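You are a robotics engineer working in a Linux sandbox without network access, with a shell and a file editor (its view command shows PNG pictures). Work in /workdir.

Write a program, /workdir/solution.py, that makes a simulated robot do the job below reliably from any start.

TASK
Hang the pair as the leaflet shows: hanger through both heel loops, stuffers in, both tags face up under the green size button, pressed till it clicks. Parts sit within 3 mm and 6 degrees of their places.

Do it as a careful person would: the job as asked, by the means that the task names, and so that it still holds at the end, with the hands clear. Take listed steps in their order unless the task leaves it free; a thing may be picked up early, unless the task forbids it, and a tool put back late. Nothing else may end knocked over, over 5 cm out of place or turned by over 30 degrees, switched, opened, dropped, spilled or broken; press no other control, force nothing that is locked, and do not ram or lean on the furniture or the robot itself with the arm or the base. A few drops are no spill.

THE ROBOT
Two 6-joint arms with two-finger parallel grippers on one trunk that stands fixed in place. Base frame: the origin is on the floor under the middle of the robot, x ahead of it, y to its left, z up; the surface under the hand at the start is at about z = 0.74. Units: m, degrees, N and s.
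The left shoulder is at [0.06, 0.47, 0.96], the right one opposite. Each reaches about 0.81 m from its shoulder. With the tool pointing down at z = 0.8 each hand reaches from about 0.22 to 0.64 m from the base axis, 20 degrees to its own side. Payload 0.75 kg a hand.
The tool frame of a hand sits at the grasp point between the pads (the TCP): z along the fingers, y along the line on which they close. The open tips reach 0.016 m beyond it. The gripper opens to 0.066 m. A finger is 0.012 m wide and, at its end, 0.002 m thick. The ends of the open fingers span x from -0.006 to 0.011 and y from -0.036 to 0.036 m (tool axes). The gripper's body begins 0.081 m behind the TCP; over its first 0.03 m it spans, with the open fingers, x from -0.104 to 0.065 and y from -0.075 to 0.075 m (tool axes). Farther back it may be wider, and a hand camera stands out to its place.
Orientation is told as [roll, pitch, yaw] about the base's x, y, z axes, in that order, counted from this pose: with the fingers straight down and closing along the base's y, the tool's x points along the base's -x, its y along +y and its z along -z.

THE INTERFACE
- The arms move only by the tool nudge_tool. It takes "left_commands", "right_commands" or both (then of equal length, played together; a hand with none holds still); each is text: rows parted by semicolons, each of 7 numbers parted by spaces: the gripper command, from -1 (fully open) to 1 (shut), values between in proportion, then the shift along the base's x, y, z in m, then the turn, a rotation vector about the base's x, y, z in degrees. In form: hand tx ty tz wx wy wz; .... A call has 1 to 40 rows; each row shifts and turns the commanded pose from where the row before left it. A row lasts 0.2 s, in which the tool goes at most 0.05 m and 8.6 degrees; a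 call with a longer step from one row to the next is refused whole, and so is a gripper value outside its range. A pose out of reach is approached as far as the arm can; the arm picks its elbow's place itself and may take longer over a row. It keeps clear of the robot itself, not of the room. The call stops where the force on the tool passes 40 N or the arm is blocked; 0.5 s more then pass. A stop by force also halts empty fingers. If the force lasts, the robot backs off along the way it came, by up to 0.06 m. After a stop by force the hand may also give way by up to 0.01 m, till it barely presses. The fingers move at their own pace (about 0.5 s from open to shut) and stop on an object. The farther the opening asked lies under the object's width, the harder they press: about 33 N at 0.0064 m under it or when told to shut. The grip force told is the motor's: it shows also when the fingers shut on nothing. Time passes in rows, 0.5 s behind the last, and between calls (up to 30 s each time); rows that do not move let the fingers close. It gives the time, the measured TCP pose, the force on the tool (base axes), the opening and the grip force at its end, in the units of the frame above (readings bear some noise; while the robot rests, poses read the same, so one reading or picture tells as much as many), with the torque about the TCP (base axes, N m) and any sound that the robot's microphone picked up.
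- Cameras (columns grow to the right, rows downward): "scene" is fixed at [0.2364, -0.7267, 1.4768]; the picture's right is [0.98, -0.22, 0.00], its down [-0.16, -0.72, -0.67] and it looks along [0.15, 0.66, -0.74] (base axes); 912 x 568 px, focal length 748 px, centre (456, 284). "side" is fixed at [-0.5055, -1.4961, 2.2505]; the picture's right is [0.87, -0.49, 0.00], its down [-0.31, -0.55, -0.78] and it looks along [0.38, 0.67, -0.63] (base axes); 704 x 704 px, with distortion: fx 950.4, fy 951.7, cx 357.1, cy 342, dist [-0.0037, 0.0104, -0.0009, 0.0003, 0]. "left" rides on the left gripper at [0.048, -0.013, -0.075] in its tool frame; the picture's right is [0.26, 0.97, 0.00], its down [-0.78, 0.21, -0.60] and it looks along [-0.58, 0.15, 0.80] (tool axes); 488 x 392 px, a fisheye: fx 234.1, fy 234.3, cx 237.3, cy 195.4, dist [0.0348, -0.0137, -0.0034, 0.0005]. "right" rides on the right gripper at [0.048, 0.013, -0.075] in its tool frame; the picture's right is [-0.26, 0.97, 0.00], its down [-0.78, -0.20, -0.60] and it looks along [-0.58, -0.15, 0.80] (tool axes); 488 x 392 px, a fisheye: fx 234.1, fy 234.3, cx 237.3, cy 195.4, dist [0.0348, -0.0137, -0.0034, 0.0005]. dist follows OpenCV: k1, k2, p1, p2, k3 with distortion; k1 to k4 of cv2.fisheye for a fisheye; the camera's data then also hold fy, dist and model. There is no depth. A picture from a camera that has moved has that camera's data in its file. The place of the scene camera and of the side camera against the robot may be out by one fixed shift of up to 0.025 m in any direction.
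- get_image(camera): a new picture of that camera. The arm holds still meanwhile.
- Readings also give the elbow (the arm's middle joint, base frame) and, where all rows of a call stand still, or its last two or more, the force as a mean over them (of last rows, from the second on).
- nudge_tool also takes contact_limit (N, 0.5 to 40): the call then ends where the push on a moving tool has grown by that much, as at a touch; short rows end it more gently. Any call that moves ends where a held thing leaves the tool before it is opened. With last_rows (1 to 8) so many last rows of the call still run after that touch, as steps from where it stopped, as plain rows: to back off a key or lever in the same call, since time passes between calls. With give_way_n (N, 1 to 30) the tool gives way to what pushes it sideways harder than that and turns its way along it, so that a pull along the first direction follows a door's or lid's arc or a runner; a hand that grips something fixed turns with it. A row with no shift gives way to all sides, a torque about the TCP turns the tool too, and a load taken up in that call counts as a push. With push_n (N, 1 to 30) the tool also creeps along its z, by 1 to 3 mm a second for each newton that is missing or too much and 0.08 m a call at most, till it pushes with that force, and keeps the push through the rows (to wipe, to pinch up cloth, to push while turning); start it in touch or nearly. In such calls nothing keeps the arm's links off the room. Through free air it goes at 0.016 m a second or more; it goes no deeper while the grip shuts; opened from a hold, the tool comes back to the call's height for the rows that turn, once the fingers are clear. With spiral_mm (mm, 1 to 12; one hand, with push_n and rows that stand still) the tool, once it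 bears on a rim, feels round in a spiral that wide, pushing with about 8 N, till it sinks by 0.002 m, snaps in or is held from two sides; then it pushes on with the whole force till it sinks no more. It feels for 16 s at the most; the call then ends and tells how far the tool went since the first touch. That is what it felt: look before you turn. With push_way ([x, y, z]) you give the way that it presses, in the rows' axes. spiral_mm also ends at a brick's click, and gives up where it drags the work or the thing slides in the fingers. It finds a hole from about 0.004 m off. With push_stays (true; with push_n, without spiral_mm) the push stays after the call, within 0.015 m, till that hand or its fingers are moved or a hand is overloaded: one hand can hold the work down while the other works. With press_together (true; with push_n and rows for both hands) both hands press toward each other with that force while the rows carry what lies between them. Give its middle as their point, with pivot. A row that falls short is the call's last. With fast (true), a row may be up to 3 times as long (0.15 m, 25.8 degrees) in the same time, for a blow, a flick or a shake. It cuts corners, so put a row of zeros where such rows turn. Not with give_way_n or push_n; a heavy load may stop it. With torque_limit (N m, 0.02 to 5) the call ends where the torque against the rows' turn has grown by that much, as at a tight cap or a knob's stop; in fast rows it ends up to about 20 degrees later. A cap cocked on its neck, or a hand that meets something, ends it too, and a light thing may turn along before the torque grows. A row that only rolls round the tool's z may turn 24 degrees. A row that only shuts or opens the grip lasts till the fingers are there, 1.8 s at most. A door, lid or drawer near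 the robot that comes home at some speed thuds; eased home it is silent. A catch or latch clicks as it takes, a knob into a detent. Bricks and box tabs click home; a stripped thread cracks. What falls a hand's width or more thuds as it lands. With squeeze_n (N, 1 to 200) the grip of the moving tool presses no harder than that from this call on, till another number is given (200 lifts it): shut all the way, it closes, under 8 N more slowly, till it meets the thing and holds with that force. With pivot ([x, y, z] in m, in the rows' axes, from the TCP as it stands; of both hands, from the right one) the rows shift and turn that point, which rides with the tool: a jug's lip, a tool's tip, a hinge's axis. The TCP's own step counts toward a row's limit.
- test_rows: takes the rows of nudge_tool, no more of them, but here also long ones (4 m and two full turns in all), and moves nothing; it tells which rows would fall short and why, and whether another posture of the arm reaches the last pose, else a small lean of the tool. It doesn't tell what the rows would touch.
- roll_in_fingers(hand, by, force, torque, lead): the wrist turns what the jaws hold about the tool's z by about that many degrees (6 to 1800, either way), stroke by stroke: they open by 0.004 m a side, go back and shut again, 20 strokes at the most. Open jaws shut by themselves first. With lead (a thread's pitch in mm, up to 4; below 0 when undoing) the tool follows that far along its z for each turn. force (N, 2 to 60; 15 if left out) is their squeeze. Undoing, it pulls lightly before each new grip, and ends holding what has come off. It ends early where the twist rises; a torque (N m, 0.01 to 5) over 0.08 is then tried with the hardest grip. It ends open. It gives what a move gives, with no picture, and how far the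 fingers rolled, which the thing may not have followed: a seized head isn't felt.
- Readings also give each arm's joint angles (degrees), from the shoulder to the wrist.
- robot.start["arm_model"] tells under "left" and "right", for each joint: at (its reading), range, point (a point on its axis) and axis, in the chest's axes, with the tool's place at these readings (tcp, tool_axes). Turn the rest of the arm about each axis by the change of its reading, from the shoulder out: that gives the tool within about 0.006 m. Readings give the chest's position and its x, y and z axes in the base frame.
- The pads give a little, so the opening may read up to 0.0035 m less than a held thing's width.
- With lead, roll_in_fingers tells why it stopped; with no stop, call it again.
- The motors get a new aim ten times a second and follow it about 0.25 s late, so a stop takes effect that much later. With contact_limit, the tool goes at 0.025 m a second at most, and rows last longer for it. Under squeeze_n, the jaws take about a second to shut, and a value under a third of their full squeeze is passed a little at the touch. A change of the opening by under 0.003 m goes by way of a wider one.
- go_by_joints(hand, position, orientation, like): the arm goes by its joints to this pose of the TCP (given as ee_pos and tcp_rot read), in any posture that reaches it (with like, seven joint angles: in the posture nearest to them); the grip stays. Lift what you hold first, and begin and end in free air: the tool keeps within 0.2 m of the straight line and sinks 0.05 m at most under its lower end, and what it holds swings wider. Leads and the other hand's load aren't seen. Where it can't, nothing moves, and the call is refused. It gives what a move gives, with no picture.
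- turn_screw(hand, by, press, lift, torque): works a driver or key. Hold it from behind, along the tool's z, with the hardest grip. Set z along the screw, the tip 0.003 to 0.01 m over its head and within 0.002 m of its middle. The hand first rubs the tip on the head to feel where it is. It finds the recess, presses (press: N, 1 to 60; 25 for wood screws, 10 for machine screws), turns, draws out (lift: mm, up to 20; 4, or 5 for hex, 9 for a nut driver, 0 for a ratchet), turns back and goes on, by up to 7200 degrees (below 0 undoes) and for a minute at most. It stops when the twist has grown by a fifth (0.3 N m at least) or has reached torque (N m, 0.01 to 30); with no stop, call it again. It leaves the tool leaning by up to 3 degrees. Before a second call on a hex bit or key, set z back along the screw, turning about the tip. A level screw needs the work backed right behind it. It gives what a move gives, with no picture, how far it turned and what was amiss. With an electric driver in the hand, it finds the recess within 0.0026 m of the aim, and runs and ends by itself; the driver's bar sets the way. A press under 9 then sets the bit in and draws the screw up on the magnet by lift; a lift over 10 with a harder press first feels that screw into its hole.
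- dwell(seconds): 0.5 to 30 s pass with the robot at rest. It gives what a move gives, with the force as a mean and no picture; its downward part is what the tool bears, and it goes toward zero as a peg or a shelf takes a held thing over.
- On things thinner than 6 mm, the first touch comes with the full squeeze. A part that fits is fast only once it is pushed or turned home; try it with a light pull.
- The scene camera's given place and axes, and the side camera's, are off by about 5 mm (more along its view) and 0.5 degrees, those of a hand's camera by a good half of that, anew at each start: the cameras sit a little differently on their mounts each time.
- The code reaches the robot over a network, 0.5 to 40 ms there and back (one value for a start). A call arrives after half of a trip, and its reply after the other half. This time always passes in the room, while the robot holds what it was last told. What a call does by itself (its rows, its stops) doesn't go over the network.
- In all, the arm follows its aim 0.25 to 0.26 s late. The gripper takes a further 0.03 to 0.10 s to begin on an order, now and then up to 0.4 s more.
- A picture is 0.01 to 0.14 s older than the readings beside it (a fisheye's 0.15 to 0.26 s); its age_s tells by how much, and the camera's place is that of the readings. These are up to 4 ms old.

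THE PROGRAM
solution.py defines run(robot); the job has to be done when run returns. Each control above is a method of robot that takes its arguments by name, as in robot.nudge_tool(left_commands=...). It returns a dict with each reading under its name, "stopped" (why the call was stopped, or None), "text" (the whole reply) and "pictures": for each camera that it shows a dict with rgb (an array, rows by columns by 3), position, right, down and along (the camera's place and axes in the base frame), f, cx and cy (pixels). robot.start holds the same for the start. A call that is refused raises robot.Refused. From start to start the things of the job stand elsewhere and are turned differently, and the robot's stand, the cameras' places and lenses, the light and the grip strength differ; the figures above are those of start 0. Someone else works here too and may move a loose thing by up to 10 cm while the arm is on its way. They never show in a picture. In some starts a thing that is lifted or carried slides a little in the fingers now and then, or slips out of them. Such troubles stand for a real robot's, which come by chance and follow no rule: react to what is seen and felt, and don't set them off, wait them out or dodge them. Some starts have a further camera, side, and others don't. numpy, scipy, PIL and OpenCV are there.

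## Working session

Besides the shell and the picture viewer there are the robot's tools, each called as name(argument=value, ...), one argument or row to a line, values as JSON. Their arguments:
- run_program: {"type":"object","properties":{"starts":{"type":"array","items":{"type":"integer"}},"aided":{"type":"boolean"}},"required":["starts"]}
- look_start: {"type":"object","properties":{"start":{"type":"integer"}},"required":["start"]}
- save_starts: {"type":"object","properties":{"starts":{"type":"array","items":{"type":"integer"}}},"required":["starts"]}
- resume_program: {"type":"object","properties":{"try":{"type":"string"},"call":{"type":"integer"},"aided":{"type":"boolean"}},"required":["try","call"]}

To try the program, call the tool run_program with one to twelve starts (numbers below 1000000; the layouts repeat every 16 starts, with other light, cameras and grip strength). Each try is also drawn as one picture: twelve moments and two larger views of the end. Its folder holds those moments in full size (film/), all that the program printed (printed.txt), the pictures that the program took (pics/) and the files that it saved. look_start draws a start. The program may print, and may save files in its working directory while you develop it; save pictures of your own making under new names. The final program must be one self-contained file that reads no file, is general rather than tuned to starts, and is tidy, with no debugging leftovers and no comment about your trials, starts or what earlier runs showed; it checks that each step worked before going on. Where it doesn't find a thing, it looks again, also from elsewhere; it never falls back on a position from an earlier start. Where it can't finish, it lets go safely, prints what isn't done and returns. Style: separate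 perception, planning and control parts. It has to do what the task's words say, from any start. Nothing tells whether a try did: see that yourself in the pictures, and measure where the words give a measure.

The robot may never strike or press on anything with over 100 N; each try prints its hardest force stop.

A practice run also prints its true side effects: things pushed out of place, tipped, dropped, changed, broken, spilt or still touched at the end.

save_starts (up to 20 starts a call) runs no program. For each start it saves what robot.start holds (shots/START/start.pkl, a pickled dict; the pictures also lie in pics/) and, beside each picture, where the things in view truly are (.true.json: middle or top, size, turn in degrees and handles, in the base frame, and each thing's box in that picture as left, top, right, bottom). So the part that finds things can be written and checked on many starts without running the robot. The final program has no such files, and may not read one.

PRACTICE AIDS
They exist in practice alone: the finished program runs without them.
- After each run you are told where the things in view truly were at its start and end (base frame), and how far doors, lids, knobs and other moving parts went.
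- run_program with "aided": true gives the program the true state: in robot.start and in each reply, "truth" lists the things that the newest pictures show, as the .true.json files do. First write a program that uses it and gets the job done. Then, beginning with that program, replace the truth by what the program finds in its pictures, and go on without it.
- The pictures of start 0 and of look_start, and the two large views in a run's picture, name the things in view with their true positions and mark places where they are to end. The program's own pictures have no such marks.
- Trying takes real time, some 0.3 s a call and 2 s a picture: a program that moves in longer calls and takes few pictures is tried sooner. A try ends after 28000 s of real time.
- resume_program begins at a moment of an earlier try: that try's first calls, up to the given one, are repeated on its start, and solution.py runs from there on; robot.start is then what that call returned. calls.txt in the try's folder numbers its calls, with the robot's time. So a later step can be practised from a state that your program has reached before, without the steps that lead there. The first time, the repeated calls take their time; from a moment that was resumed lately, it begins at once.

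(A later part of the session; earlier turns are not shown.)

```bash
cd /workdir; ls; ls runs | tail; wc -l src/*; for s in 0 1 8; do echo == $s; grep -E "SETBACK|PLACED|CARRY|EXC" runs/016_start$s/log.txt | cut -c1-250; done
```

```text
dev
pics
runs
shots
solution.py
src
start0
v
011_start8
012_start1
013_start1
014_start1
014_start8
015_start1
015_start8
016_start0
016_start1
016_start8
   125 src/00_head.py
    89 src/10_arm.py
   130 src/20_mesh.py
   178 src/25_parts.py
   303 src/30_camera.py
   184 src/40_belief.py
   115 src/45_detect.py
   205 src/50_eyes.py
   448 src/60_plan.py
   149 src/70_control.py
   246 src/80_job.py
  2172 total
== 0
  21.4 CARRY hanger left final tip [-28.   0.   8.] lean 10c roll 0 cost 1.8 from [325. 307. 762.] -7 to [335. -56. 810.] 0 call 7
  63.2 PLACED hanger 0.9 mm 0.6 0.4 deg [-0.22 -0.59 -0.21]
  63.2 CARRY right shoe right aside tip [64.  0. 48.] lean 35c roll -5 cost 4.6 from [475.   4. 740.] 91 to [ 435. -215.  740.] -20 call 31
 110.5 SETBACK the rest has moved
 115.1 CARRY right shoe right aside tip [64.  0. 48.] lean 25b roll 0 cost 2.3 from [453. -45. 740.] 91 to [ 400. -215.  740.] -40 call 37
 142.3 SETBACK the rest has moved
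 146.4 CARRY right shoe right aside tip [64.  0. 48.] lean 25b roll 0 cost 2.2 from [452. -45. 740.] 91 to [ 400. -215.  740.] -40 call 42
 180.8 SETBACK the rest has moved
 184.5 CARRY right shoe right aside tip [64.  0. 48.] lean 25b roll 0 cost 2.2 from [451. -45. 740.] 90 to [ 400. -215.  740.] -40 call 51
 231.0 PLACED right shoe 1.3 mm 0.1 0.4 deg [ 1.38 -0.14 -0.22]
 231.0 CARRY left shoe right final tip [64.  0. 48.] lean 20b roll 0 cost 1.8 from [ 380. -444.  740.] 103 to [354. -10. 740.] -0 call 75
 303.4 PLACED left shoe 0.6 mm 0.3 0.5 deg [ 0.7  -0.45 -0.17]
 303.4 CARRY stuffer right aside tip [ 0.  0. 52.] lean 5b roll 0 cost 1.9 from [ 358. -177.  740.] 17 to [ 330. -180.  740.] -40 call 119
 349.9 PLACED stuffer 1.8 mm 0.3 0.5 deg [-0.18  1.71  0.04]
 356.4 CARRY right shoe right final tip [64.  0. 48.] lean 0b roll 0 cost 0.4 from [ 402. -217.  740.] -40 to [355. -95. 740.] -0 call 145
 417.3 PLACED right shoe 0.3 mm 0.5 0.4 deg [-0.37 -0.31  0.05]
 417.3 CARRY stuffer right final tip [ 0.  0. 52.] lean 10b roll 0 cost 1.8 from [ 331. -180.  740.] 138 to [403. -10. 758.] -179 call 179
 454.8 SETBACK the right hand does not get to its place
 454.8 EXC Traceback (most recent call last):
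== 1
  20.1 CARRY hanger left final tip [-28.   0.   8.] lean 15b roll 0 cost 2.3 from [378. 294. 762.] 9 to [382. -54. 810.] 0 call 7
 100.6 PLACED hanger 0.4 mm 0.7 0.2 deg [ 0.04  0.01 -0.08]
 100.6 CARRY left shoe right final tip [48.  0. 48.] lean 16c roll 5 cost 4.4 from [ 353. -472.  740.] -4 to [401.  -8. 740.] 0 call 65
 169.2 PLACED left shoe 1.0 mm 0.1 0.2 deg [ 0.91  0.25 -0.16]
 169.2 CARRY right shoe right final tip [64.  0. 48.] lean 5b roll 0 cost 0.5 from [ 378. -182.  740.] -74 to [401. -95. 740.] -0 call 106
 240.6 PLACED right shoe 1.0 mm 0.4 0.6 deg [ 0.   -1.09 -0.1 ]
 249.0 CARRY stuffer right final tip [ 0.  0. 52.] lean 20b roll 0 cost 2.4 from [ 600. -309.  740.] 137 to [449.  -9. 758.] -180 call 159
 323.2 SETBACK the stuffer does not go home
 323.2 EXC Traceback (most recent call last):
== 8
  24.6 CARRY hanger left final tip [-28.   0.   7.] lean 5b roll 0 cost 1.6 from [355. 377. 762.] 1 to [331. -46. 810.] 0 call 7
  99.2 SETBACK the left arm was stopped: stopped in row 3 (left hand): the force on the tool passed its limit at 40 N (the readings are from after the stop); the commanded pose is now the measured one
  99.2 EXC Traceback (most recent call last):
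```

```bash
cd /workdir; cat src/80_job.py
```

```text
# ======================================================================================
# Control: the job
# ======================================================================================

SQUEEZE = {HANGER: 25, LEFT_SHOE: 25, RIGHT_SHOE: 25, STUFFER: 12, KRAFT_TAG: 4, BARCODE_TAG: 4, BUTTON: 25}
HEEL_LOOP = np.array([0, 0, 73]) * MM


class Job:
    """Works through the leaflet, looking after every move."""

    MOST_TRIES = 10

    def __init__(self, robot):
        self.robot, self.scene = robot, Scene(robot.start)
        self.arms = {hand: Arm(robot, self.scene, hand) for hand in HANDS}
        self.fixed_cameras = [name for name in self.scene.cameras if name not in HANDS]
        self.steps = leaflet_steps()
        self.planner = Planner(self.scene, self.steps)
        self.clicked = False

    # ---- looking ----

    def look(self, camera, *watched):
        """Takes a picture.  A loose thing that is gone from its place is looked for in it."""
        picture = Picture(self.robot.get_image(camera=camera)["pictures"][camera])
        sightings = self.scene.take_in(camera, picture, watched)
        placed = [step.thing for step in self.steps] + [self.scene.one(JIG)]
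        for thing, sighting in sightings.items():
            if sighting.refuted and thing.found and not thing.held and thing not in placed:
                self.discover([thing], [camera])
        return sightings

    def missing(self):
        return [thing for thing in self.scene.things if not thing.found and (thing.parent is None or thing.parent.found)]

    def discover(self, things, cameras):
        for thing in things:
            if self.scene.discover(thing, cameras) and thing.kind in SHOES:
                for camera in cameras:
                    self.weigh_side(camera, thing)

    def weigh_side(self, camera, shoe):
        if not any(step.thing for step in self.steps if step.kind in SHOES):
            self.scene.weigh_side(camera, shoe)

    def survey(self):
        cameras = self.fixed_cameras + list(HANDS)
        for camera in cameras:
            self.scene.take_in(camera, Picture(self.robot.start["pictures"][camera]))
        self.discover(self.missing(), cameras)
        for camera in cameras:
            self.scene.map_table(camera)
        for arm in self.arms.values():
            arm.hold_still(self.robot.start)
            self.park(arm)
        self.look_round()
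        for camera in self.fixed_cameras:
            self.scene.map_table(camera)

    def look_round(self):
        """Takes new pictures with the fixed cameras and looks in them for what is missing."""
        for camera in self.fixed_cameras:
            self.look(camera)
        self.discover(self.missing(), self.fixed_cameras)

    def search(self, thing):
        """Looks for a thing from ever more places, first where it was last seen."""
        last = thing.middle[:2]
        spots = [np.array([x, y]) for x in (0.3, 0.55) for y in (0.0, -0.3, 0.3, -0.55, 0.55)]
        for arm in self.arms.values():
            self.park(arm)
        self.look_round()
        for spot in [last] + sorted(spots, key=lambda spot: np.linalg.norm(spot - last)):
            arm = self.arms["left" if spot[1] > 0 else "right"]
            pose = lookout_pose(arm.tool, spot)
            if not thing.found and pose is not None and spot[0] > DECK_EDGE:
                self.give_way_to(arm)
                arm.travel(pose)
                self.look(arm.hand)
                self.discover(self.missing(), [arm.hand])
        if not thing.found:
            raise Setback("the %s is nowhere to be seen" % thing.name)

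    # ---- moving ----

    def park(self, arm):
        if arm.distance_to(parking_pose(arm.tool)) > 0.04:
            arm.travel(parking_pose(arm.tool))

    def give_way_to(self, arm):
        for other in self.arms.values():
            if other is not arm:
                self.park(other)

    def steer(self, arm, aim, tolerance, check, spot=FINGERTIP):
        """Moves and looks in turns until the tool is at the pose that aim() gives."""
        for _ in range(4):
            arm.reach(aim(), 0.8 * tolerance, spot)
            check()
            if arm.distance_to(aim(), spot) < tolerance:
                return
        if arm.distance_to(aim(), spot) > 2 * tolerance:
            raise Setback("the %s hand does not get to its place" % arm.hand)

    # ---- picking ----

    def pick(self, arm, thing, grasp):
        kind, planned = thing.kind, {other: other.pose for other in self.scene.things if other.found}

        def aim(height):
            return lambda: raised(thing.pose @ grasp.pose, height)

        def check():
            sighting = self.look(arm.hand, thing)[thing]
            for other, pose in planned.items():
                change = twist_between(pose, other.pose)
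                if not other.found or np.linalg.norm(change[:3]) > 0.025 or abs(wrap(change[5], other.kind.period)) > 15 * DEG:
                    raise Setback("the %s has moved" % other.name)
            if not sighting.good and not sighting.hidden:
                self.discover([thing], [arm.hand])
                raise Setback("the %s is not where it was" % thing.name)

        above = apply(thing.pose, kind.hull)[:, 2].max() - apply(thing.pose @ grasp.pose, FINGERTIP)[2]
        arm.grip = 1 - 2 * grasp.opening / FULL_GAP
        arm.travel(aim(above + 0.04)())
        thing.loosen(0.2 * thing.leeway() * (thing.parent is None))
        check()
        if kind in SHOES:
            self.weigh_side(arm.hand, thing)
            if thing.kind is not kind:
                raise Setback("this is the other shoe")
        self.steer(arm, aim(min(above, 0.022) + 8 * MM), 1.8 * MM, check)
        self.steer(arm, aim(0), 1.1 * MM, check)
        arm.shut(SQUEEZE[kind])
        if abs(arm.tool.gap - grasp.width + 1.5 * MM) > 2.6 * MM + 0.08 * grasp.width:
            arm.open_to(grasp.opening)
            raise Setback("the grip on the %s is amiss" % thing.name)
        thing.attach(arm.tool)
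        thing.loosen(0.1 * thing.leeway())
        self.check_load(arm, thing)

    def check_load(self, arm, thing):
        """Measures how the part now sits in the fingers."""
        thing.loosen(0.003 * thing.leeway())
        sighting = self.look(arm.hand, thing)[thing]
        if arm.tool.gap < 3 * MM or not sighting.good:
            raise Setback("the %s has slipped" % thing.name)

    # ---- placing ----

    def put(self, arm, thing, goal):
        spot = apply(thing.local, HEEL_LOOP * (thing.kind in SHOES))

        def aim(shift):
            return lambda: goal.off(shift) @ inverse(thing.local)

        def check():
            self.check_load(arm, thing)

        engaged = goal.base and goal.miss(thing)[0] < 8 * MM
        if not engaged:
            arm.rise(0.025)
            check()
            arm.travel(aim(goal.approach[0])())
            check()
        for shift in goal.approach[-1 if engaged else 1:]:
            self.steer(arm, aim(shift), (1.0 if goal.base else 1.8) * MM, check, spot)
        if thing.kind is BUTTON and goal.base:
            return self.press(arm, thing, goal)
        arm.reach(aim(-0.5 * MM * UP)(), 0.8 * MM, apply(thing.local, thing.kind.mesh.centre), tries=3, learn=False)
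        check()
        if goal.miss(thing)[0] > 3 * MM:
            raise Setback("the %s does not go home" % thing.name)

    def press(self, arm, thing, goal):
        arm.heard = ""
        arm.reach(goal.pose @ inverse(thing.local), MM, tries=2, learn=False)
        for force in range(5, 36, 5):
            if "click" in arm.heard:
                break
            arm.push_down(force)
        self.clicked = "click" in arm.heard
        arm.push_down(0)

    def let_go(self, arm, thing, grasp, goal):
        arm.open_to(grasp.opening)
        thing.stand(goal.base, goal.local[2, 3], sigmas((0.7, 0.7, 0.4), (0.5, 0.5, 1)))
        arm.rise(apply(thing.pose, thing.kind.hull)[:, 2].max() - apply(arm.tool.pose, FINGERTIP)[2] + 0.02)
        if not self.look(arm.hand, thing)[thing].good:
            raise Setback("the %s did not stay in its place" % thing.name)

    def carry_out(self, carry, step):
        arm = self.arms[carry.tool.hand]
        self.give_way_to(arm)
        self.pick(arm, carry.thing, carry.grasp)
        self.put(arm, carry.thing, carry.goal)
        if carry.final:
            step.thing = carry.thing
        self.let_go(arm, carry.thing, carry.grasp, carry.goal)

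    def recover(self):
        """Gets the hands clear after a setback."""
        for arm in self.arms.values():
            if self.scene.load_of(arm.tool):
                raise RuntimeError("setback with a load")
            if arm.distance_to(parking_pose(arm.tool)) > 0.04:
                arm.rise(0.04)

    # ---- the steps ----

    def is_done(self, step):
        if step.thing is None or not step.thing.found:
            return False
        distance, turn, tilt = step.goal(self.scene).miss(step.thing)
        return distance < 2 * MM and max(turn, tilt) < 3.5 * DEG and (step.kind is not BUTTON or self.clicked)

    def advance(self, step):
        """Makes one carry toward a step."""
        self.look("scene")
        for thing in [self.scene.one(JIG)] + self.planner.candidates(step):
            if not thing.found:
                self.search(thing)
        carry = self.planner.next_carry(step)
        if carry is None:
            raise Setback("no hand can bring the %s" % step.kind.name)
        self.carry_out(carry, step)

    def do(self):
        self.survey()
        for step in self.steps:
            for _ in range(self.MOST_TRIES):
                try:
                    self.advance(step)
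                except Setback:
                    self.recover()
                if self.is_done(step):
                    break
            else:
                raise RuntimeError("step failed")
        for arm in self.arms.values():
            self.park(arm)


def run(robot):
    Job(robot).do()
```

```bash
cd /workdir; cat src/70_control.py
```

```text
# ======================================================================================
# Control: the arms
# ======================================================================================

class Setback(Exception):
    """A move did not turn out as planned; the job looks again and tries anew."""


class Arm:
    """Moves one arm.  Its joints sag and stick: each follows only while its command leads it by
    more than a dead band, whose edges are modelled and then trimmed by the readings.  At rest
    the command lies in the middle of the band, where the joint does not creep."""

    GIVE = np.array([0.35, 0.165, 0.12, 0.6, 0.6, 0.6]) * DEG
    STICKING = np.array([0.08, 0.55, 0.36, 0.08, 0.12, 0.08]) * DEG
    STICKING_BY_LOAD = np.array([0, 0.07, 0, 0, 0, 0]) * DEG
    LEARNING = np.array([0.15, 0.45, 0.3, 0.15, 0.15, 0.15])
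    SCATTER = np.array([0.03, 0.1, 0.15, 0.03, 0.03, 0.03]) * DEG
    WIGGLE = np.array([0, 0.7, 0, 0, 0, 0]) * DEG
    WEIGHTS = MM / sigmas((1, 1, 1.8), 1.6)

    def __init__(self, robot, scene, hand):
        self.robot, self.scene, self.hand, self.tool = robot, scene, hand, scene.tools[hand]
        self.command, self.trim = self.readings.copy(), np.zeros((2, 6))
        self.grip, self.heard = -1.0, ""

    @property
    def readings(self):
        return self.tool.joints.readings

    def _command_for(self, readings, way):
        """At the edge of the band for joints that move this way, in its middle for those that rest."""
        torques = self.tool.linkage.weight_torques(readings)
        sticking = self.STICKING + self.STICKING_BY_LOAD * np.abs(torques)
        low, high = self.trim + (-sticking, sticking)
        return readings - self.GIVE * torques + (high + low) / 2 + way * (high - low) / 2

    def _take_in(self, reply):
        self.heard += reply["text"]
        for hand, tool in self.scene.tools.items():
            tool.read(read_pose(reply, hand))
            tool.gap = reply[hand + "_finger_gap"]
        if reply["stopped"]:
            self.command = self.readings
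            raise Setback("the %s arm was stopped: %s" % (self.hand, reply["stopped"]))

    def hold_still(self, reply):
        """Commands the pose of this reply outright, so that the command is known from here on."""
        self.command = self.tool.linkage.solve(read_pose(reply, self.hand))
        self._take_in(self.robot.go_by_joints(
            hand=self.hand, position=reply[self.hand + "_ee_pos"], orientation=reply[self.hand + "_tcp_rot"],
            like=reply[self.hand + "_joint angles"]))

    def _send(self, commands, **options):
        """Sends joint commands as rows of tool motion."""
        rows, pose = [], self.tool.linkage.forward(self.command)
        for command in commands:
            twist = twist_between(pose, self.tool.linkage.forward(command))
            pose = twisted(pose, twist)
            parts = max(1, math.ceil(max(np.linalg.norm(twist[:3]) / 0.048, np.linalg.norm(twist[3:]) / (8.4 * DEG))))
            numbers = np.r_[self.grip, twist[:3] / parts, twist[3:] / parts / DEG]
            rows += [" ".join("%.6f" % number for number in numbers)] * parts
        self.command = commands[-1]
        for first in range(0, len(rows), 40):
            text = "; ".join(rows[first:first + 40])
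            self._take_in(self.robot.nudge_tool(**{self.hand + "_commands": text}, **options))

    def follow(self, path, learn=True):
        """Leads the joints along a path of readings.  Learning is for moves in free air."""
        aim, way, commands = self.readings, np.zeros(6), []
        for target in path:
            step = target - aim
            moves = np.abs(step) > np.where(step * way > 0, 0, 0.02 * DEG)
            way = np.where(moves, np.sign(step), way)
            if not commands and len(path) > 1:
                commands.append(self._command_for(aim, 0.8 * way))
            aim = np.where(moves, target, aim)
            commands.append(self._command_for(aim, way))
        # The robot passes over very small steps; a wiggle within the shoulder's band makes it take them.
        rest = self._command_for(aim, 0)
        self._send(commands + ([commands[-1]] if way[1] else [commands[-1] - self.WIGGLE]) + [rest])
        if learn:
            change = self.LEARNING * (aim - self.readings)
            self.trim += change * np.where([way < 0, way > 0], 1, np.where(self.STICKING > 0.3 * DEG, 0.3 * np.abs(way), 1))
            self.trim = np.clip(self.trim, -0.6 * DEG, 0.6 * DEG)

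    def _weights(self, spot):
        """Turns a twist of the tool into the errors that count: those of a spot (in its frame)."""
        return self.WEIGHTS[:, None] * lever(self.tool.pose[:3, :3] @ spot)

    def _fine_step(self, target, spot):
        """The joint step that best reaches the target.  The shoulder and the elbow move
        inexactly, so they stay put where the others can do without them."""
        jacobian = self._weights(spot) @ self.tool.linkage.jacobian(self.readings)
        error = jacobian @ (target - self.readings)
        doubt = (self.SCATTER * np.linalg.norm(jacobian, axis=0)) ** 2
        options = []
        for shoulder, elbow in itertools.product((0, 1), repeat=2):
            free = np.array([1, shoulder, elbow, 1, 1, 1])
            step = np.linalg.lstsq(jacobian * free, error, rcond=1e-9)[0] * free
            options.append((np.sum((error - jacobian @ step) ** 2) + doubt @ free, step))
        return min(options, key=lambda option: option[0])[1]

    def distance_to(self, pose, spot=FINGERTIP):
        """How far a spot of the tool is from where the pose has it; height and turn count less."""
        return np.linalg.norm(self._weights(spot) @ twist_between(self.tool.pose, pose))

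    def reach(self, pose, tolerance, spot=FINGERTIP, step=8 * MM, tries=6, learn=True):
        """Goes straight to a pose and works off what the soft joints leave."""
        if joint_room(self.tool.readings_for(pose)) < -9 * DEG:
            raise Setback("a pose is out of the %s arm's reach" % self.hand)
        for _ in range(tries):
            distance = self.distance_to(pose, spot)
            if distance < tolerance:
                break
            if distance > 5 * MM:
                self.follow(straight_path(self.tool, self.tool.pose, pose, step), learn)
            else:
                self.follow([self.readings + self._fine_step(self.tool.readings_for(pose), spot)], learn)

    def travel(self, pose):
        """Goes to a pose over whatever is in between."""
        path = free_path(self.scene, self.tool, pose)
        if path is None:
            raise Setback("the %s hand has no free path" % self.hand)
        self.follow(path)

    def rise(self, height):
        """Goes up, drawing in where the arm is at its limit."""
        readings = self.tool.readings_for(raised(self.tool.pose, height))
        top = self.tool.pose_at(np.clip(readings, JOINT_LOW - 8 * DEG, JOINT_HIGH + 6 * DEG))
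        self.follow(straight_path(self.tool, self.tool.pose, top, 12 * MM))

    def push_down(self, force):
        """Bears down on the fingertips with about that force, without pushing sideways."""
        wrench = np.r_[-force * UP, np.cross(self.tool.pose[:3, :3] @ FINGERTIP, -force * UP)]
        bend = self.GIVE * (self.tool.linkage.jacobian(self.readings).T @ wrench)
        goal = self._command_for(self.readings, np.clip(bend / (0.3 * DEG), -1, 1)) + bend
        self._send([(self.command + goal) / 2, goal])

    def open_to(self, gap):
        self.grip = 1 - 2 * gap / FULL_GAP
        self._send([self.command])

    def shut(self, force):
        self.grip = 1.0
        self._send([self.command] * 2, squeeze_n=force)
```

```bash
cd /workdir; cat src/60_plan.py
```

```text
# ======================================================================================
# Planning: room for the hand
# ======================================================================================

FINE_GRID = Grid(2 * MM)
FINGER_POINTS = FINGERS[1].surface(3.5 * MM)
HAND_POINTS = HAND.surface(13 * MM)


def finger_points(gap):
    """Points all over both fingers, in the tool frame."""
    one = FINGER_POINTS + (0, gap / 2, 0)
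    return np.vstack([one, one * (1, -1, 1)])


def apply_each(poses, points):
    return points @ poses[..., :3, :3].swapaxes(-1, -2) + poses[..., None, :3, 3]


class Obstacles:
    """A height map of bodies, given as (kind, pose), and of a scene's unknown things and the
    deck; grown by a few margins."""

    MARGINS = np.array([0, 2, 4, 8, 14, 22]) * MM

    def __init__(self, bodies, scene=None):
        heights = np.zeros(FINE_GRID.shape, np.float32)
        if scene:
            others = scene.table.heights()
            others[SEARCH_GRID.centres(0)[:, 0].reshape(others.shape) < DECK_EDGE] = DECK_TOP
            heights = cv2.resize(np.float32(np.where(others > TABLE_Z, others, 0)), FINE_GRID.shape[::-1],
                                 interpolation=cv2.INTER_NEAREST)
        for kind, pose in bodies:
            points = apply(pose, kind.skin)
            np.maximum.at(heights, FINE_GRID.index(points), np.float32(points[:, 2]))
        self.layers = []
        for margin in self.MARGINS:
            disc = cv2.getStructuringElement(cv2.MORPH_ELLIPSE, (2 * round(margin / FINE_GRID.cell) + 1,) * 2)
            self.layers.append(cv2.dilate(heights, disc) + margin)

    def room(self, points):
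        """The widest margin that each set of points keeps from the obstacles; negative if none."""
        cells = FINE_GRID.index(points)
        room = np.full(points.shape[:-2], -MM)
        for margin, layer in zip(self.MARGINS, self.layers):
            room = np.where(np.all(points[..., 2] > layer[cells], axis=-1), margin, room)
        return room

    def hand_cost(self, poses, gap):
        """What the tightness of a hand at these poses costs; infinite where it would touch."""
        body, fingers = apply_each(poses, HAND_POINTS), apply_each(poses, finger_points(gap))
        tips = finger_points(gap)[:, 2] > 0
        rooms = [np.minimum(self.room(body), body[..., 2].min(axis=-1) - TABLE_Z),
                 self.room(fingers[..., ~tips, :]), self.room(fingers[..., tips, :])]
        costs = [(np.inf, 14, 5, 1.5, 0.2, 0), (np.inf, 4, 1.5, 0.3, 0, 0), (3, 1, 0.4, 0.1, 0, 0)]
        total = np.where(fingers[..., 2].min(axis=-1) > TABLE_Z - 1.5 * MM, 0.0, np.inf)
        for room, cost in zip(rooms, costs):
            total = total + np.r_[np.inf, cost][np.searchsorted(self.MARGINS, room + 1e-9)]
        return total


def standing_bodies(scene, without=()):
    return [(thing.kind, thing.pose) for thing in scene.things
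            if thing.found and not thing.held and thing not in without]


# ======================================================================================
# Planning: paths, as joint readings for each row of a call
# ======================================================================================

def eased(twist, step):
    """Shares of a move, slow at both ends, in rows of about that length at most."""
    length = max(np.linalg.norm(twist[:3]) / step, np.linalg.norm(twist[3:]) / min(7 * DEG, 10 * step))
    even = np.linspace(0, 1, max(2, math.ceil(1.3 * length + 1)))[1:]
    return even - 0.5 * np.sin(2 * math.pi * even) / (2 * math.pi)


def straight_path(tool, start, end, step):
    twist = twist_between(start, end)
    return tool.readings_for(np.array([twisted(start, share * twist) for share in eased(twist, step)]))


def swing_path(tool, first, last, step):
    """All joints turn evenly."""
    speed = tool.linkage.jacobian((first + last) / 2) * (last - first)
    twist = np.r_[np.linalg.norm(speed[:3], axis=1), np.abs(speed[3:]).sum(axis=1) * 0.8]
    return first + eased(twist, step)[:, None] * (last - first)


def free_path(scene, tool, end, step=0.03):
    """Up, across and down to a pose, as low as keeps the hand and its load clear; None if no
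    height does."""
    obstacles, load = Obstacles(standing_bodies(scene), scene), scene.load_of(tool)
    points = np.vstack([HAND_POINTS, finger_points(tool.gap)] + ([apply(load.local, load.kind.hull)] if load else []))
    ends = tool.pose, end
    for height in min(pose[2, 3] for pose in ends) + np.arange(0, 0.36, 0.02):
        first, last = (np.clip(tool.readings_for(raised(pose, max(0, height - pose[2, 3]))),
                               JOINT_LOW - 6 * DEG, JOINT_HIGH + 3 * DEG) for pose in ends)
        across = swing_path(tool, first, last, step)
        poses = np.array([tool.pose_at(row) for row in [first, *swing_path(tool, first, last, 0.015)]])
        cloud = apply_each(poses, points)
        if obstacles.room(cloud).min() >= Obstacles.MARGINS[-1] and cloud[..., 2].min() > TABLE_Z + 0.015:
            legs = [(ends[0], poses[0]), (poses[-1], end)]
            up, down = (straight_path(tool, a, b, 0.7 * step)[:None if np.abs(a - b).max() > MM else 0] for a, b in legs)
            return np.vstack([up, across, down])
    return None


def parking_pose(tool):
    """Folded over the deck, out of the other arm's way and of the cameras' sight."""
    return tool.pose_at(np.array([-80 * tool.linkage.side, -25, 122, 0, 83, 0]) * DEG)


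def lookout_pose(tool, spot, height=0.2):
    """A pose from which the hand's camera sees a spot of the table, or None."""
    away = spot[:2] - tool.linkage.shoulder[:2]
    heading = math.atan2(away[1], away[0])
    for pitch, back in itertools.product((0, -15, -30), (0.05, 0.1, 0.15, 0.2, 0.25)):
        pose = frame((*(spot[:2] - back * unit(away)), TABLE_Z + height),
                     rot_z(heading) @ rot_y(pitch * DEG) @ TOOL_DOWN)
        if joint_room(tool.readings_for(pose)) > 5 * DEG and back >= -0.004 * pitch:
            return pose
    return None


# ======================================================================================
# Planning: grasps
# ======================================================================================

@dataclass
class Grasp:
    """The tool's pose in a part's frame, the part's width there and how wide to open for it."""
    pose: np.ndarray
    width: float
    opening: float
    cost: float


def pinch(x, z, heading, pitch, roll, width, spare, cost=0.0):
    """A grasp with the middle of the fingertips at (x, 0, z) in the part's frame; in millimetres
    and degrees.  A negative pitch leans the hand toward its camera."""
    turn = rot_z(heading * DEG) @ rot_x(roll * DEG) @ rot_y(pitch * DEG) @ TOOL_DOWN
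    pose = frame(np.array([x, 0, z]) * MM - turn @ FINGERTIP, turn)
    return Grasp(pose, width * MM, min(FULL_GAP, (width + 2 * spare) * MM),
                 cost + (pitch / 25) ** 2 + (roll / 6) ** 2)


def shows_point(grasp, point):
    """Whether a point of the part (millimetres) lies within the hand camera's picture."""
    seen = apply(inverse(grasp.pose), np.array(point) * MM) - (0.048, 0, -0.075)
    return -100 * DEG < math.atan2(seen[0], seen[2]) < 2 * DEG


def grasps_of(kind):
    pitches, headings = range(-45, 41, 5), range(0, 360, 15)

    def sine(degrees):
        return abs(math.sin(degrees * DEG))

    if kind is HANGER:
        return [pinch(-28.1, 7 + 4 * sine(pitch), heading, pitch, 0, 6.8, 7, 0.5 * sine(heading) ** 2)
                for heading in headings for pitch in pitches]
    if kind is BUTTON:
        return [pinch(0, 6 + 3 * sine(pitch), heading, pitch, 0, 18.6, 7) for heading in headings for pitch in pitches]
    if kind is STUFFER:
        return [pinch(0, 52, heading, pitch, roll, 39.6 if heading % 180 else 30.8, 5, 0.5 * bool(heading % 180))
                for heading in (0, 90, 180, 270) for pitch in pitches for roll in (-8, 0, 8)]
    if kind in SHOES:
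        grasps = [pinch(x, z, heading, pitch, roll, 58, 8, (64 - x) / 20 + (z - 48) / 5)
                  for x, z in ((48, 48), (56, 48), (64, 48), (40, 55), (52, 55))
                  for heading in (0, 180) for pitch in range(-60, 36, 5) for roll in range(-15, 16, 5)]
        for grasp in grasps:
            grasp.cost += 0 if shows_point(grasp, (0, 0, 72)) else 2.5
        return [grasp for grasp in grasps if apply(grasp.pose, [0, 0, -0.015])[0] < 0.071]
    return [pinch(-36, -3 - 20 * sine(roll), heading, pitch, roll, 40, 4, abs(roll) / 4)
            for heading in (0, 180) for pitch in pitches for roll in (-8, -4, 0, 4, 8)]


GRASPS = {kind: grasps_of(kind) for kind in (HANGER, KRAFT_TAG, BARCODE_TAG, STUFFER, BUTTON) + SHOES}


def reach_cost(tool, poses):
    """What nearness to the joints' limits costs at these tool poses; infinite beyond them.
    A nearly straight elbow makes the hand unsteady."""
    readings = tool.readings_for(poses)
    room, bend = joint_room(readings), readings[..., 2] - JOINT_LOW[2]
    return np.where(room > 0, 3 * np.maximum(1 - np.minimum(room / (14 * DEG), bend / (40 * DEG)), 0) ** 2, np.inf)


def standing_cost(tool, kind, poses, obstacles, wanted=True):
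    """For each (wanted) grasp of a kind, the cost of holding the part at the worst of these poses."""
    grasps = GRASPS[kind]
    hands = np.array(poses)[:, None] @ np.array([grasp.pose for grasp in grasps])
    lifted = hands.copy()
    lifted[..., 2, 3] += 0.03
    cost = np.where(wanted, np.maximum(reach_cost(tool, hands), reach_cost(tool, lifted)).max(axis=0), np.inf)
    openings = np.array([grasp.opening for grasp in grasps])
    for opening in np.unique(openings):
        chosen = np.isfinite(cost) & (openings == opening)
        if chosen.any():
            cost[chosen] += obstacles.hand_cost(hands[:, chosen], opening).max(axis=0)
    return cost


def picking_cost(tool, kind, pose, obstacles):
    return standing_cost(tool, kind, [pose], obstacles) + [grasp.cost for grasp in GRASPS[kind]]


# ======================================================================================
# Planning: where the parts go, and how they get there
# ======================================================================================

@dataclass
class Goal:
    """A part's place on a base (None for the room), and the shifts from it, in the base's axes,
    by way of which the part comes in."""
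    base: Thing
    local: np.ndarray
    approach: np.ndarray = field(default_factory=lambda: np.array([(0, 0, 20), (0, 0, 4)]) * MM)

    @property
    def pose(self):
        return self.local if self.base is None else self.base.pose @ self.local

    def off(self, shift):
        """The pose moved by a shift in the base's axes."""
        return shifted(self.pose, shift if self.base is None else self.base.pose[:3, :3] @ shift)

    def track(self):
        """The poses that the part passes at its lowest."""
        entry = self.approach[0] * (1, 1, 0)
        return [self.off(share * entry) for share in ((1, 0.5, 0) if entry.any() else (0,))]

    def variants(self, kind):
        """The same place with the part turned in each way that makes no difference."""
        count = min(24, round(2 * math.pi / kind.period))
        return [Goal(self.base, self.local @ flat(0, 0, 0, 2 * math.pi * k / count), self.approach)
                for k in range(count)]

    def miss(self, thing):
        """How far a thing is from the place: its middle's distance, its turn and its tilt."""
        error, middle = inverse(self.pose) @ thing.pose, thing.kind.mesh.centre
        return (np.linalg.norm(apply(error, middle) - middle), abs(wrap(yaw_of(error), thing.kind.period)),
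                tilt_of(error))


@dataclass(eq=False)
class Step:
    """A step of the leaflet: a kind of part, its place on the jig, the step that it rests on."""
    kind: Kind
    on_jig: np.ndarray
    base: "Step"
    approach: list
    thing: Thing = None

    def planned_goal(self, scene):
        return Goal(scene.one(JIG), self.on_jig, np.array(self.approach) * MM)

    def goal(self, scene):
        """The place as it follows from where the base truly lies."""
        if self.base is None:
            return self.planned_goal(scene)
        local = inverse(self.base.on_jig) @ self.on_jig
        return Goal(self.base.thing, local, np.array(self.approach) * MM)


def leaflet_steps():
    def from_above(*heights):
        return [(0, 0, height) for height in heights]

    hanger = Step(HANGER, place(0, 0, 70), None, from_above(36, 14, 6))
    shoes = [Step(kind, place(18, 43 * side, 0), None,
                  [(0, 36 * side, 30), (0, 29 * side, 1.5), (0, 14 * side, 1.5), (0, 0, 1.5)])
             for kind, side in zip(SHOES, (1, -1))]
    stuffers = [Step(STUFFER, shoe.on_jig @ place(47.5, 0, 18), shoe, from_above(80, 55, 8)) for shoe in shoes]
    return [hanger, *shoes, *stuffers,
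            Step(KRAFT_TAG, place(-28.1, 0, 74, -90), hanger, from_above(38, 16, 7)),
            Step(BARCODE_TAG, place(-28.1, 0, 75, 90), hanger, from_above(38, 15, 6)),
            Step(BUTTON, place(-28.1, 0, 76), hanger, from_above(36, 14, 8))]


@dataclass
class Carry:
    """One pick and place."""
    thing: Thing
    tool: Tool
    grasp: Grasp
    goal: Goal
    cost: float
    final: bool = True


class Planner:
    """Chooses the next carry toward a step, minding the steps still to come."""

    EASY, RELAY = 7.0, 4.0

    def __init__(self, scene, steps):
        self.scene, self.steps = scene, steps

    def candidates(self, step):
        """The things that could serve for a step."""
        if step.thing:
            return [step.thing]
        return [thing for thing in self.scene.all(step.kind) if all(other.thing is not thing for other in self.steps)]

    def loose_things(self):
        return [thing for thing in self.scene.things if thing.found and thing.kind in GRASPS
                and all(step.thing is not thing for step in self.steps)]

    def open_steps(self):
        return [step for step in self.steps if step.thing is None]

    def zones(self, steps):
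        return [(step.kind, pose) for step in steps for pose in step.planned_goal(self.scene).track()]

    def obstacles(self, without, extra=()):
        return Obstacles(standing_bodies(self.scene, without) + list(extra), self.scene)

    def obstacles_at(self, step):
        """What will stand about when the time of that step has come."""
        earlier = [other for other in self.steps[:self.steps.index(step)] if other.thing is None]
        return self.obstacles(self.loose_things() + [step.thing],
                              [(other.kind, other.planned_goal(self.scene).pose) for other in earlier])

    def direct(self, thing, start, goal, obstacles, goal_obstacles):
        """The cheapest way for one hand to take a part from a pose to a goal, or None."""
        best, kind = None, thing.kind
        for tool in self.scene.tools.values():
            picking = picking_cost(tool, kind, start, obstacles)
            for variant in goal.variants(kind):
                wanted = picking < (best.cost if best else np.inf)
                costs = picking + standing_cost(tool, kind, variant.track(), goal_obstacles, wanted)
                index = np.argmin(costs)
                cost = costs[index] + 0.1 * abs(wrap(yaw_of(variant.pose) - yaw_of(start)))
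                if cost < (best.cost if best else np.inf):
                    best = Carry(thing, tool, GRASPS[kind][index], variant, cost)
        return best

    def free_places(self, thing, obstacles):
        """Poses where a part can wait: well clear of everything, and a tag on a pedestal."""
        scene, kind = self.scene, thing.kind
        if kind in (KRAFT_TAG, BARCODE_TAG):
            middle = flat(*kind.mesh.centre[:2])
            poses = np.array([scene.one(REST).pose @ ON_REST[tag] @ middle @ place(0, 0, 0, turn) @ inverse(middle)
                              for tag in (KRAFT_TAG, BARCODE_TAG) for turn in range(0, 360, 15)])
            return poses[obstacles.room(apply_each(poses, kind.hull) + 4.3 * MM * UP) >= 4 * MM]
        taken = (obstacles.layers[0][::2, ::2] > 0) | ~scene.table.support()
        room = cv2.distanceTransform(np.uint8(~taken), cv2.DIST_L2, 5) * SEARCH_GRID.cell
        poses = np.array([flat(x, y, TABLE_Z, yaw) for x in np.arange(0.26, 0.66, 0.035)
                          for y in np.arange(-0.6, 0.6, 0.035) for yaw in np.arange(0, kind.period - 1e-9, 20 * DEG)])
        outline = cv2.convexHull(np.float32(kind.hull[:, :2]))[:, 0]
        points = np.vstack([level(outline, 0), kind.hull[::25]])
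        return poses[room[SEARCH_GRID.index(apply_each(poses, points))].min(axis=1) > 0.03]

    def relay(self, thing, step, waits):
        """The first leg of the cheapest way to a step's place by a free place, or None.  A thing
        that waits there keeps out of the way of the steps before its own."""
        kind, start, goal = thing.kind, thing.pose, step.planned_goal(self.scene)
        now, then = self.obstacles([thing]), self.obstacles_at(step)
        meanwhile = self.obstacles([thing], self.zones(self.open_steps())) if waits else now
        places = self.free_places(thing, meanwhile)
        hands = np.array([grasp.pose for grasp in GRASPS[kind]])
        own = np.array([grasp.cost for grasp in GRASPS[kind]])

        def estimate(tool, costs):
            """For each place, the cost of the best grasp that also reaches it."""
            usable = np.argsort(costs)[:np.isfinite(costs).sum()]
            usable = usable[np.unique(np.geomspace(1, len(usable) + 1e-6, 50).astype(int)) - 1] if len(usable) else usable
            return (reach_cost(tool, places[:, None] @ hands[usable]) + costs[usable]).min(axis=1, initial=np.inf)

        tools = self.scene.tools.values()
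        first = np.min([estimate(tool, picking_cost(tool, kind, start, now)) for tool in tools], 0)
        second = np.min([estimate(tool, own + standing_cost(tool, kind, variant.track(), then))
                         for tool in tools for variant in goal.variants(kind)[:2]], 0)
        detour = sum(np.linalg.norm(places[:, :2, 3] - end[:2, 3], axis=1) for end in (start, goal.pose))
        bounds, best = first + second + detour, None
        for index in np.argsort(bounds)[:20]:
            if bounds[index] >= (best.cost - 0.5 if best else np.inf):
                break
            leg = self.direct(thing, start, Goal(None, places[index]), now, now)
            onward = leg and self.direct(thing, leg.goal.pose, goal, meanwhile if waits else then, then)
            if onward and leg.cost + onward.cost + detour[index] < (best.cost if best else np.inf):
                best = Carry(thing, leg.tool, leg.grasp, leg.goal, leg.cost + onward.cost + detour[index], False)
        return best

    def placing_cost(self, thing, poses):
        """What it costs to bring a held thing to each of these poses, as it sits in the fingers."""
        hands = np.array(poses) @ inverse(thing.local)
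        return reach_cost(thing.parent, hands) + self.obstacles([]).hand_cost(hands, thing.parent.gap + 0.01)

    def resting_place(self, thing):
        """The handiest free place for putting down a held thing, or None."""
        places = self.free_places(thing, self.obstacles([]))
        costs = (reach_cost(thing.parent, places @ inverse(thing.local))
                 + 5 * np.linalg.norm(places[:, :3, 3] - thing.pose[:3, 3], axis=1))
        places, costs = (array[np.argsort(costs)[:60]] for array in (places, costs))
        costs = costs + self.placing_cost(thing, places) if len(places) else costs
        return Goal(None, places[np.argmin(costs)]) if np.isfinite(costs).any() else None

    def ease_of_picking(self, thing, obstacles):
        return min(picking_cost(tool, thing.kind, thing.pose, obstacles).min() for tool in self.scene.tools.values())

    def crowding(self, thing):
        """The loose neighbour that makes a thing hard to pick up, if there is one."""
        cost = self.ease_of_picking(thing, self.obstacles([thing]))
        for other in self.loose_things() if cost > self.EASY else ():
            if other is not thing and np.linalg.norm(other.middle - thing.middle) < 0.2:
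                if self.ease_of_picking(thing, self.obstacles([thing, other])) < cost - 6:
                    return other
        return None

    def in_the_way(self, thing, step):
        """A loose thing that lies where the step's part must go, or that it would hem in."""
        goal = step.planned_goal(self.scene)
        zone = Obstacles(self.zones([step]))
        for other in self.loose_things():
            if other is thing or np.linalg.norm(other.middle - apply(goal.pose, step.kind.mesh.centre)) > 0.25:
                continue
            if step.kind in SHOES and zone.room(apply(other.pose, other.kind.hull)) < 14 * MM:
                return other
            hemmed = self.ease_of_picking(other, self.obstacles([other, thing], [(step.kind, goal.pose)]))
            if hemmed > self.EASY and hemmed > self.ease_of_picking(other, self.obstacles([other, thing])) + 6:
                return other
        return None

    def put_aside(self, thing, depth=2):
        """The carry that takes a thing, or first what hems it in, out of the way."""
        neighbour = depth and self.crowding(thing)
        carry = neighbour and self.put_aside(neighbour, depth - 1)
        return carry or self.relay(thing, [step for step in self.open_steps() if step.kind is thing.kind][-1], True)

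    def next_carry(self, step):
        """The next carry toward a step; None if there is no way."""
        options = []
        for thing in self.candidates(step):
            obstacles = self.obstacles([thing])
            carry = self.direct(thing, thing.pose, step.goal(self.scene), obstacles, obstacles)
            options.append((carry.cost if carry else np.inf, thing, carry))
        cost, thing, carry = min(options, key=lambda option: option[0])
        blocker = None if step.thing else self.in_the_way(thing, step) or self.crowding(thing)
        aside = blocker and self.put_aside(blocker)
        if aside or cost < self.EASY or step.thing:
            return aside or carry
        relay = self.relay(thing, step, False)
        return relay if relay and relay.cost + self.RELAY < cost else carry
```

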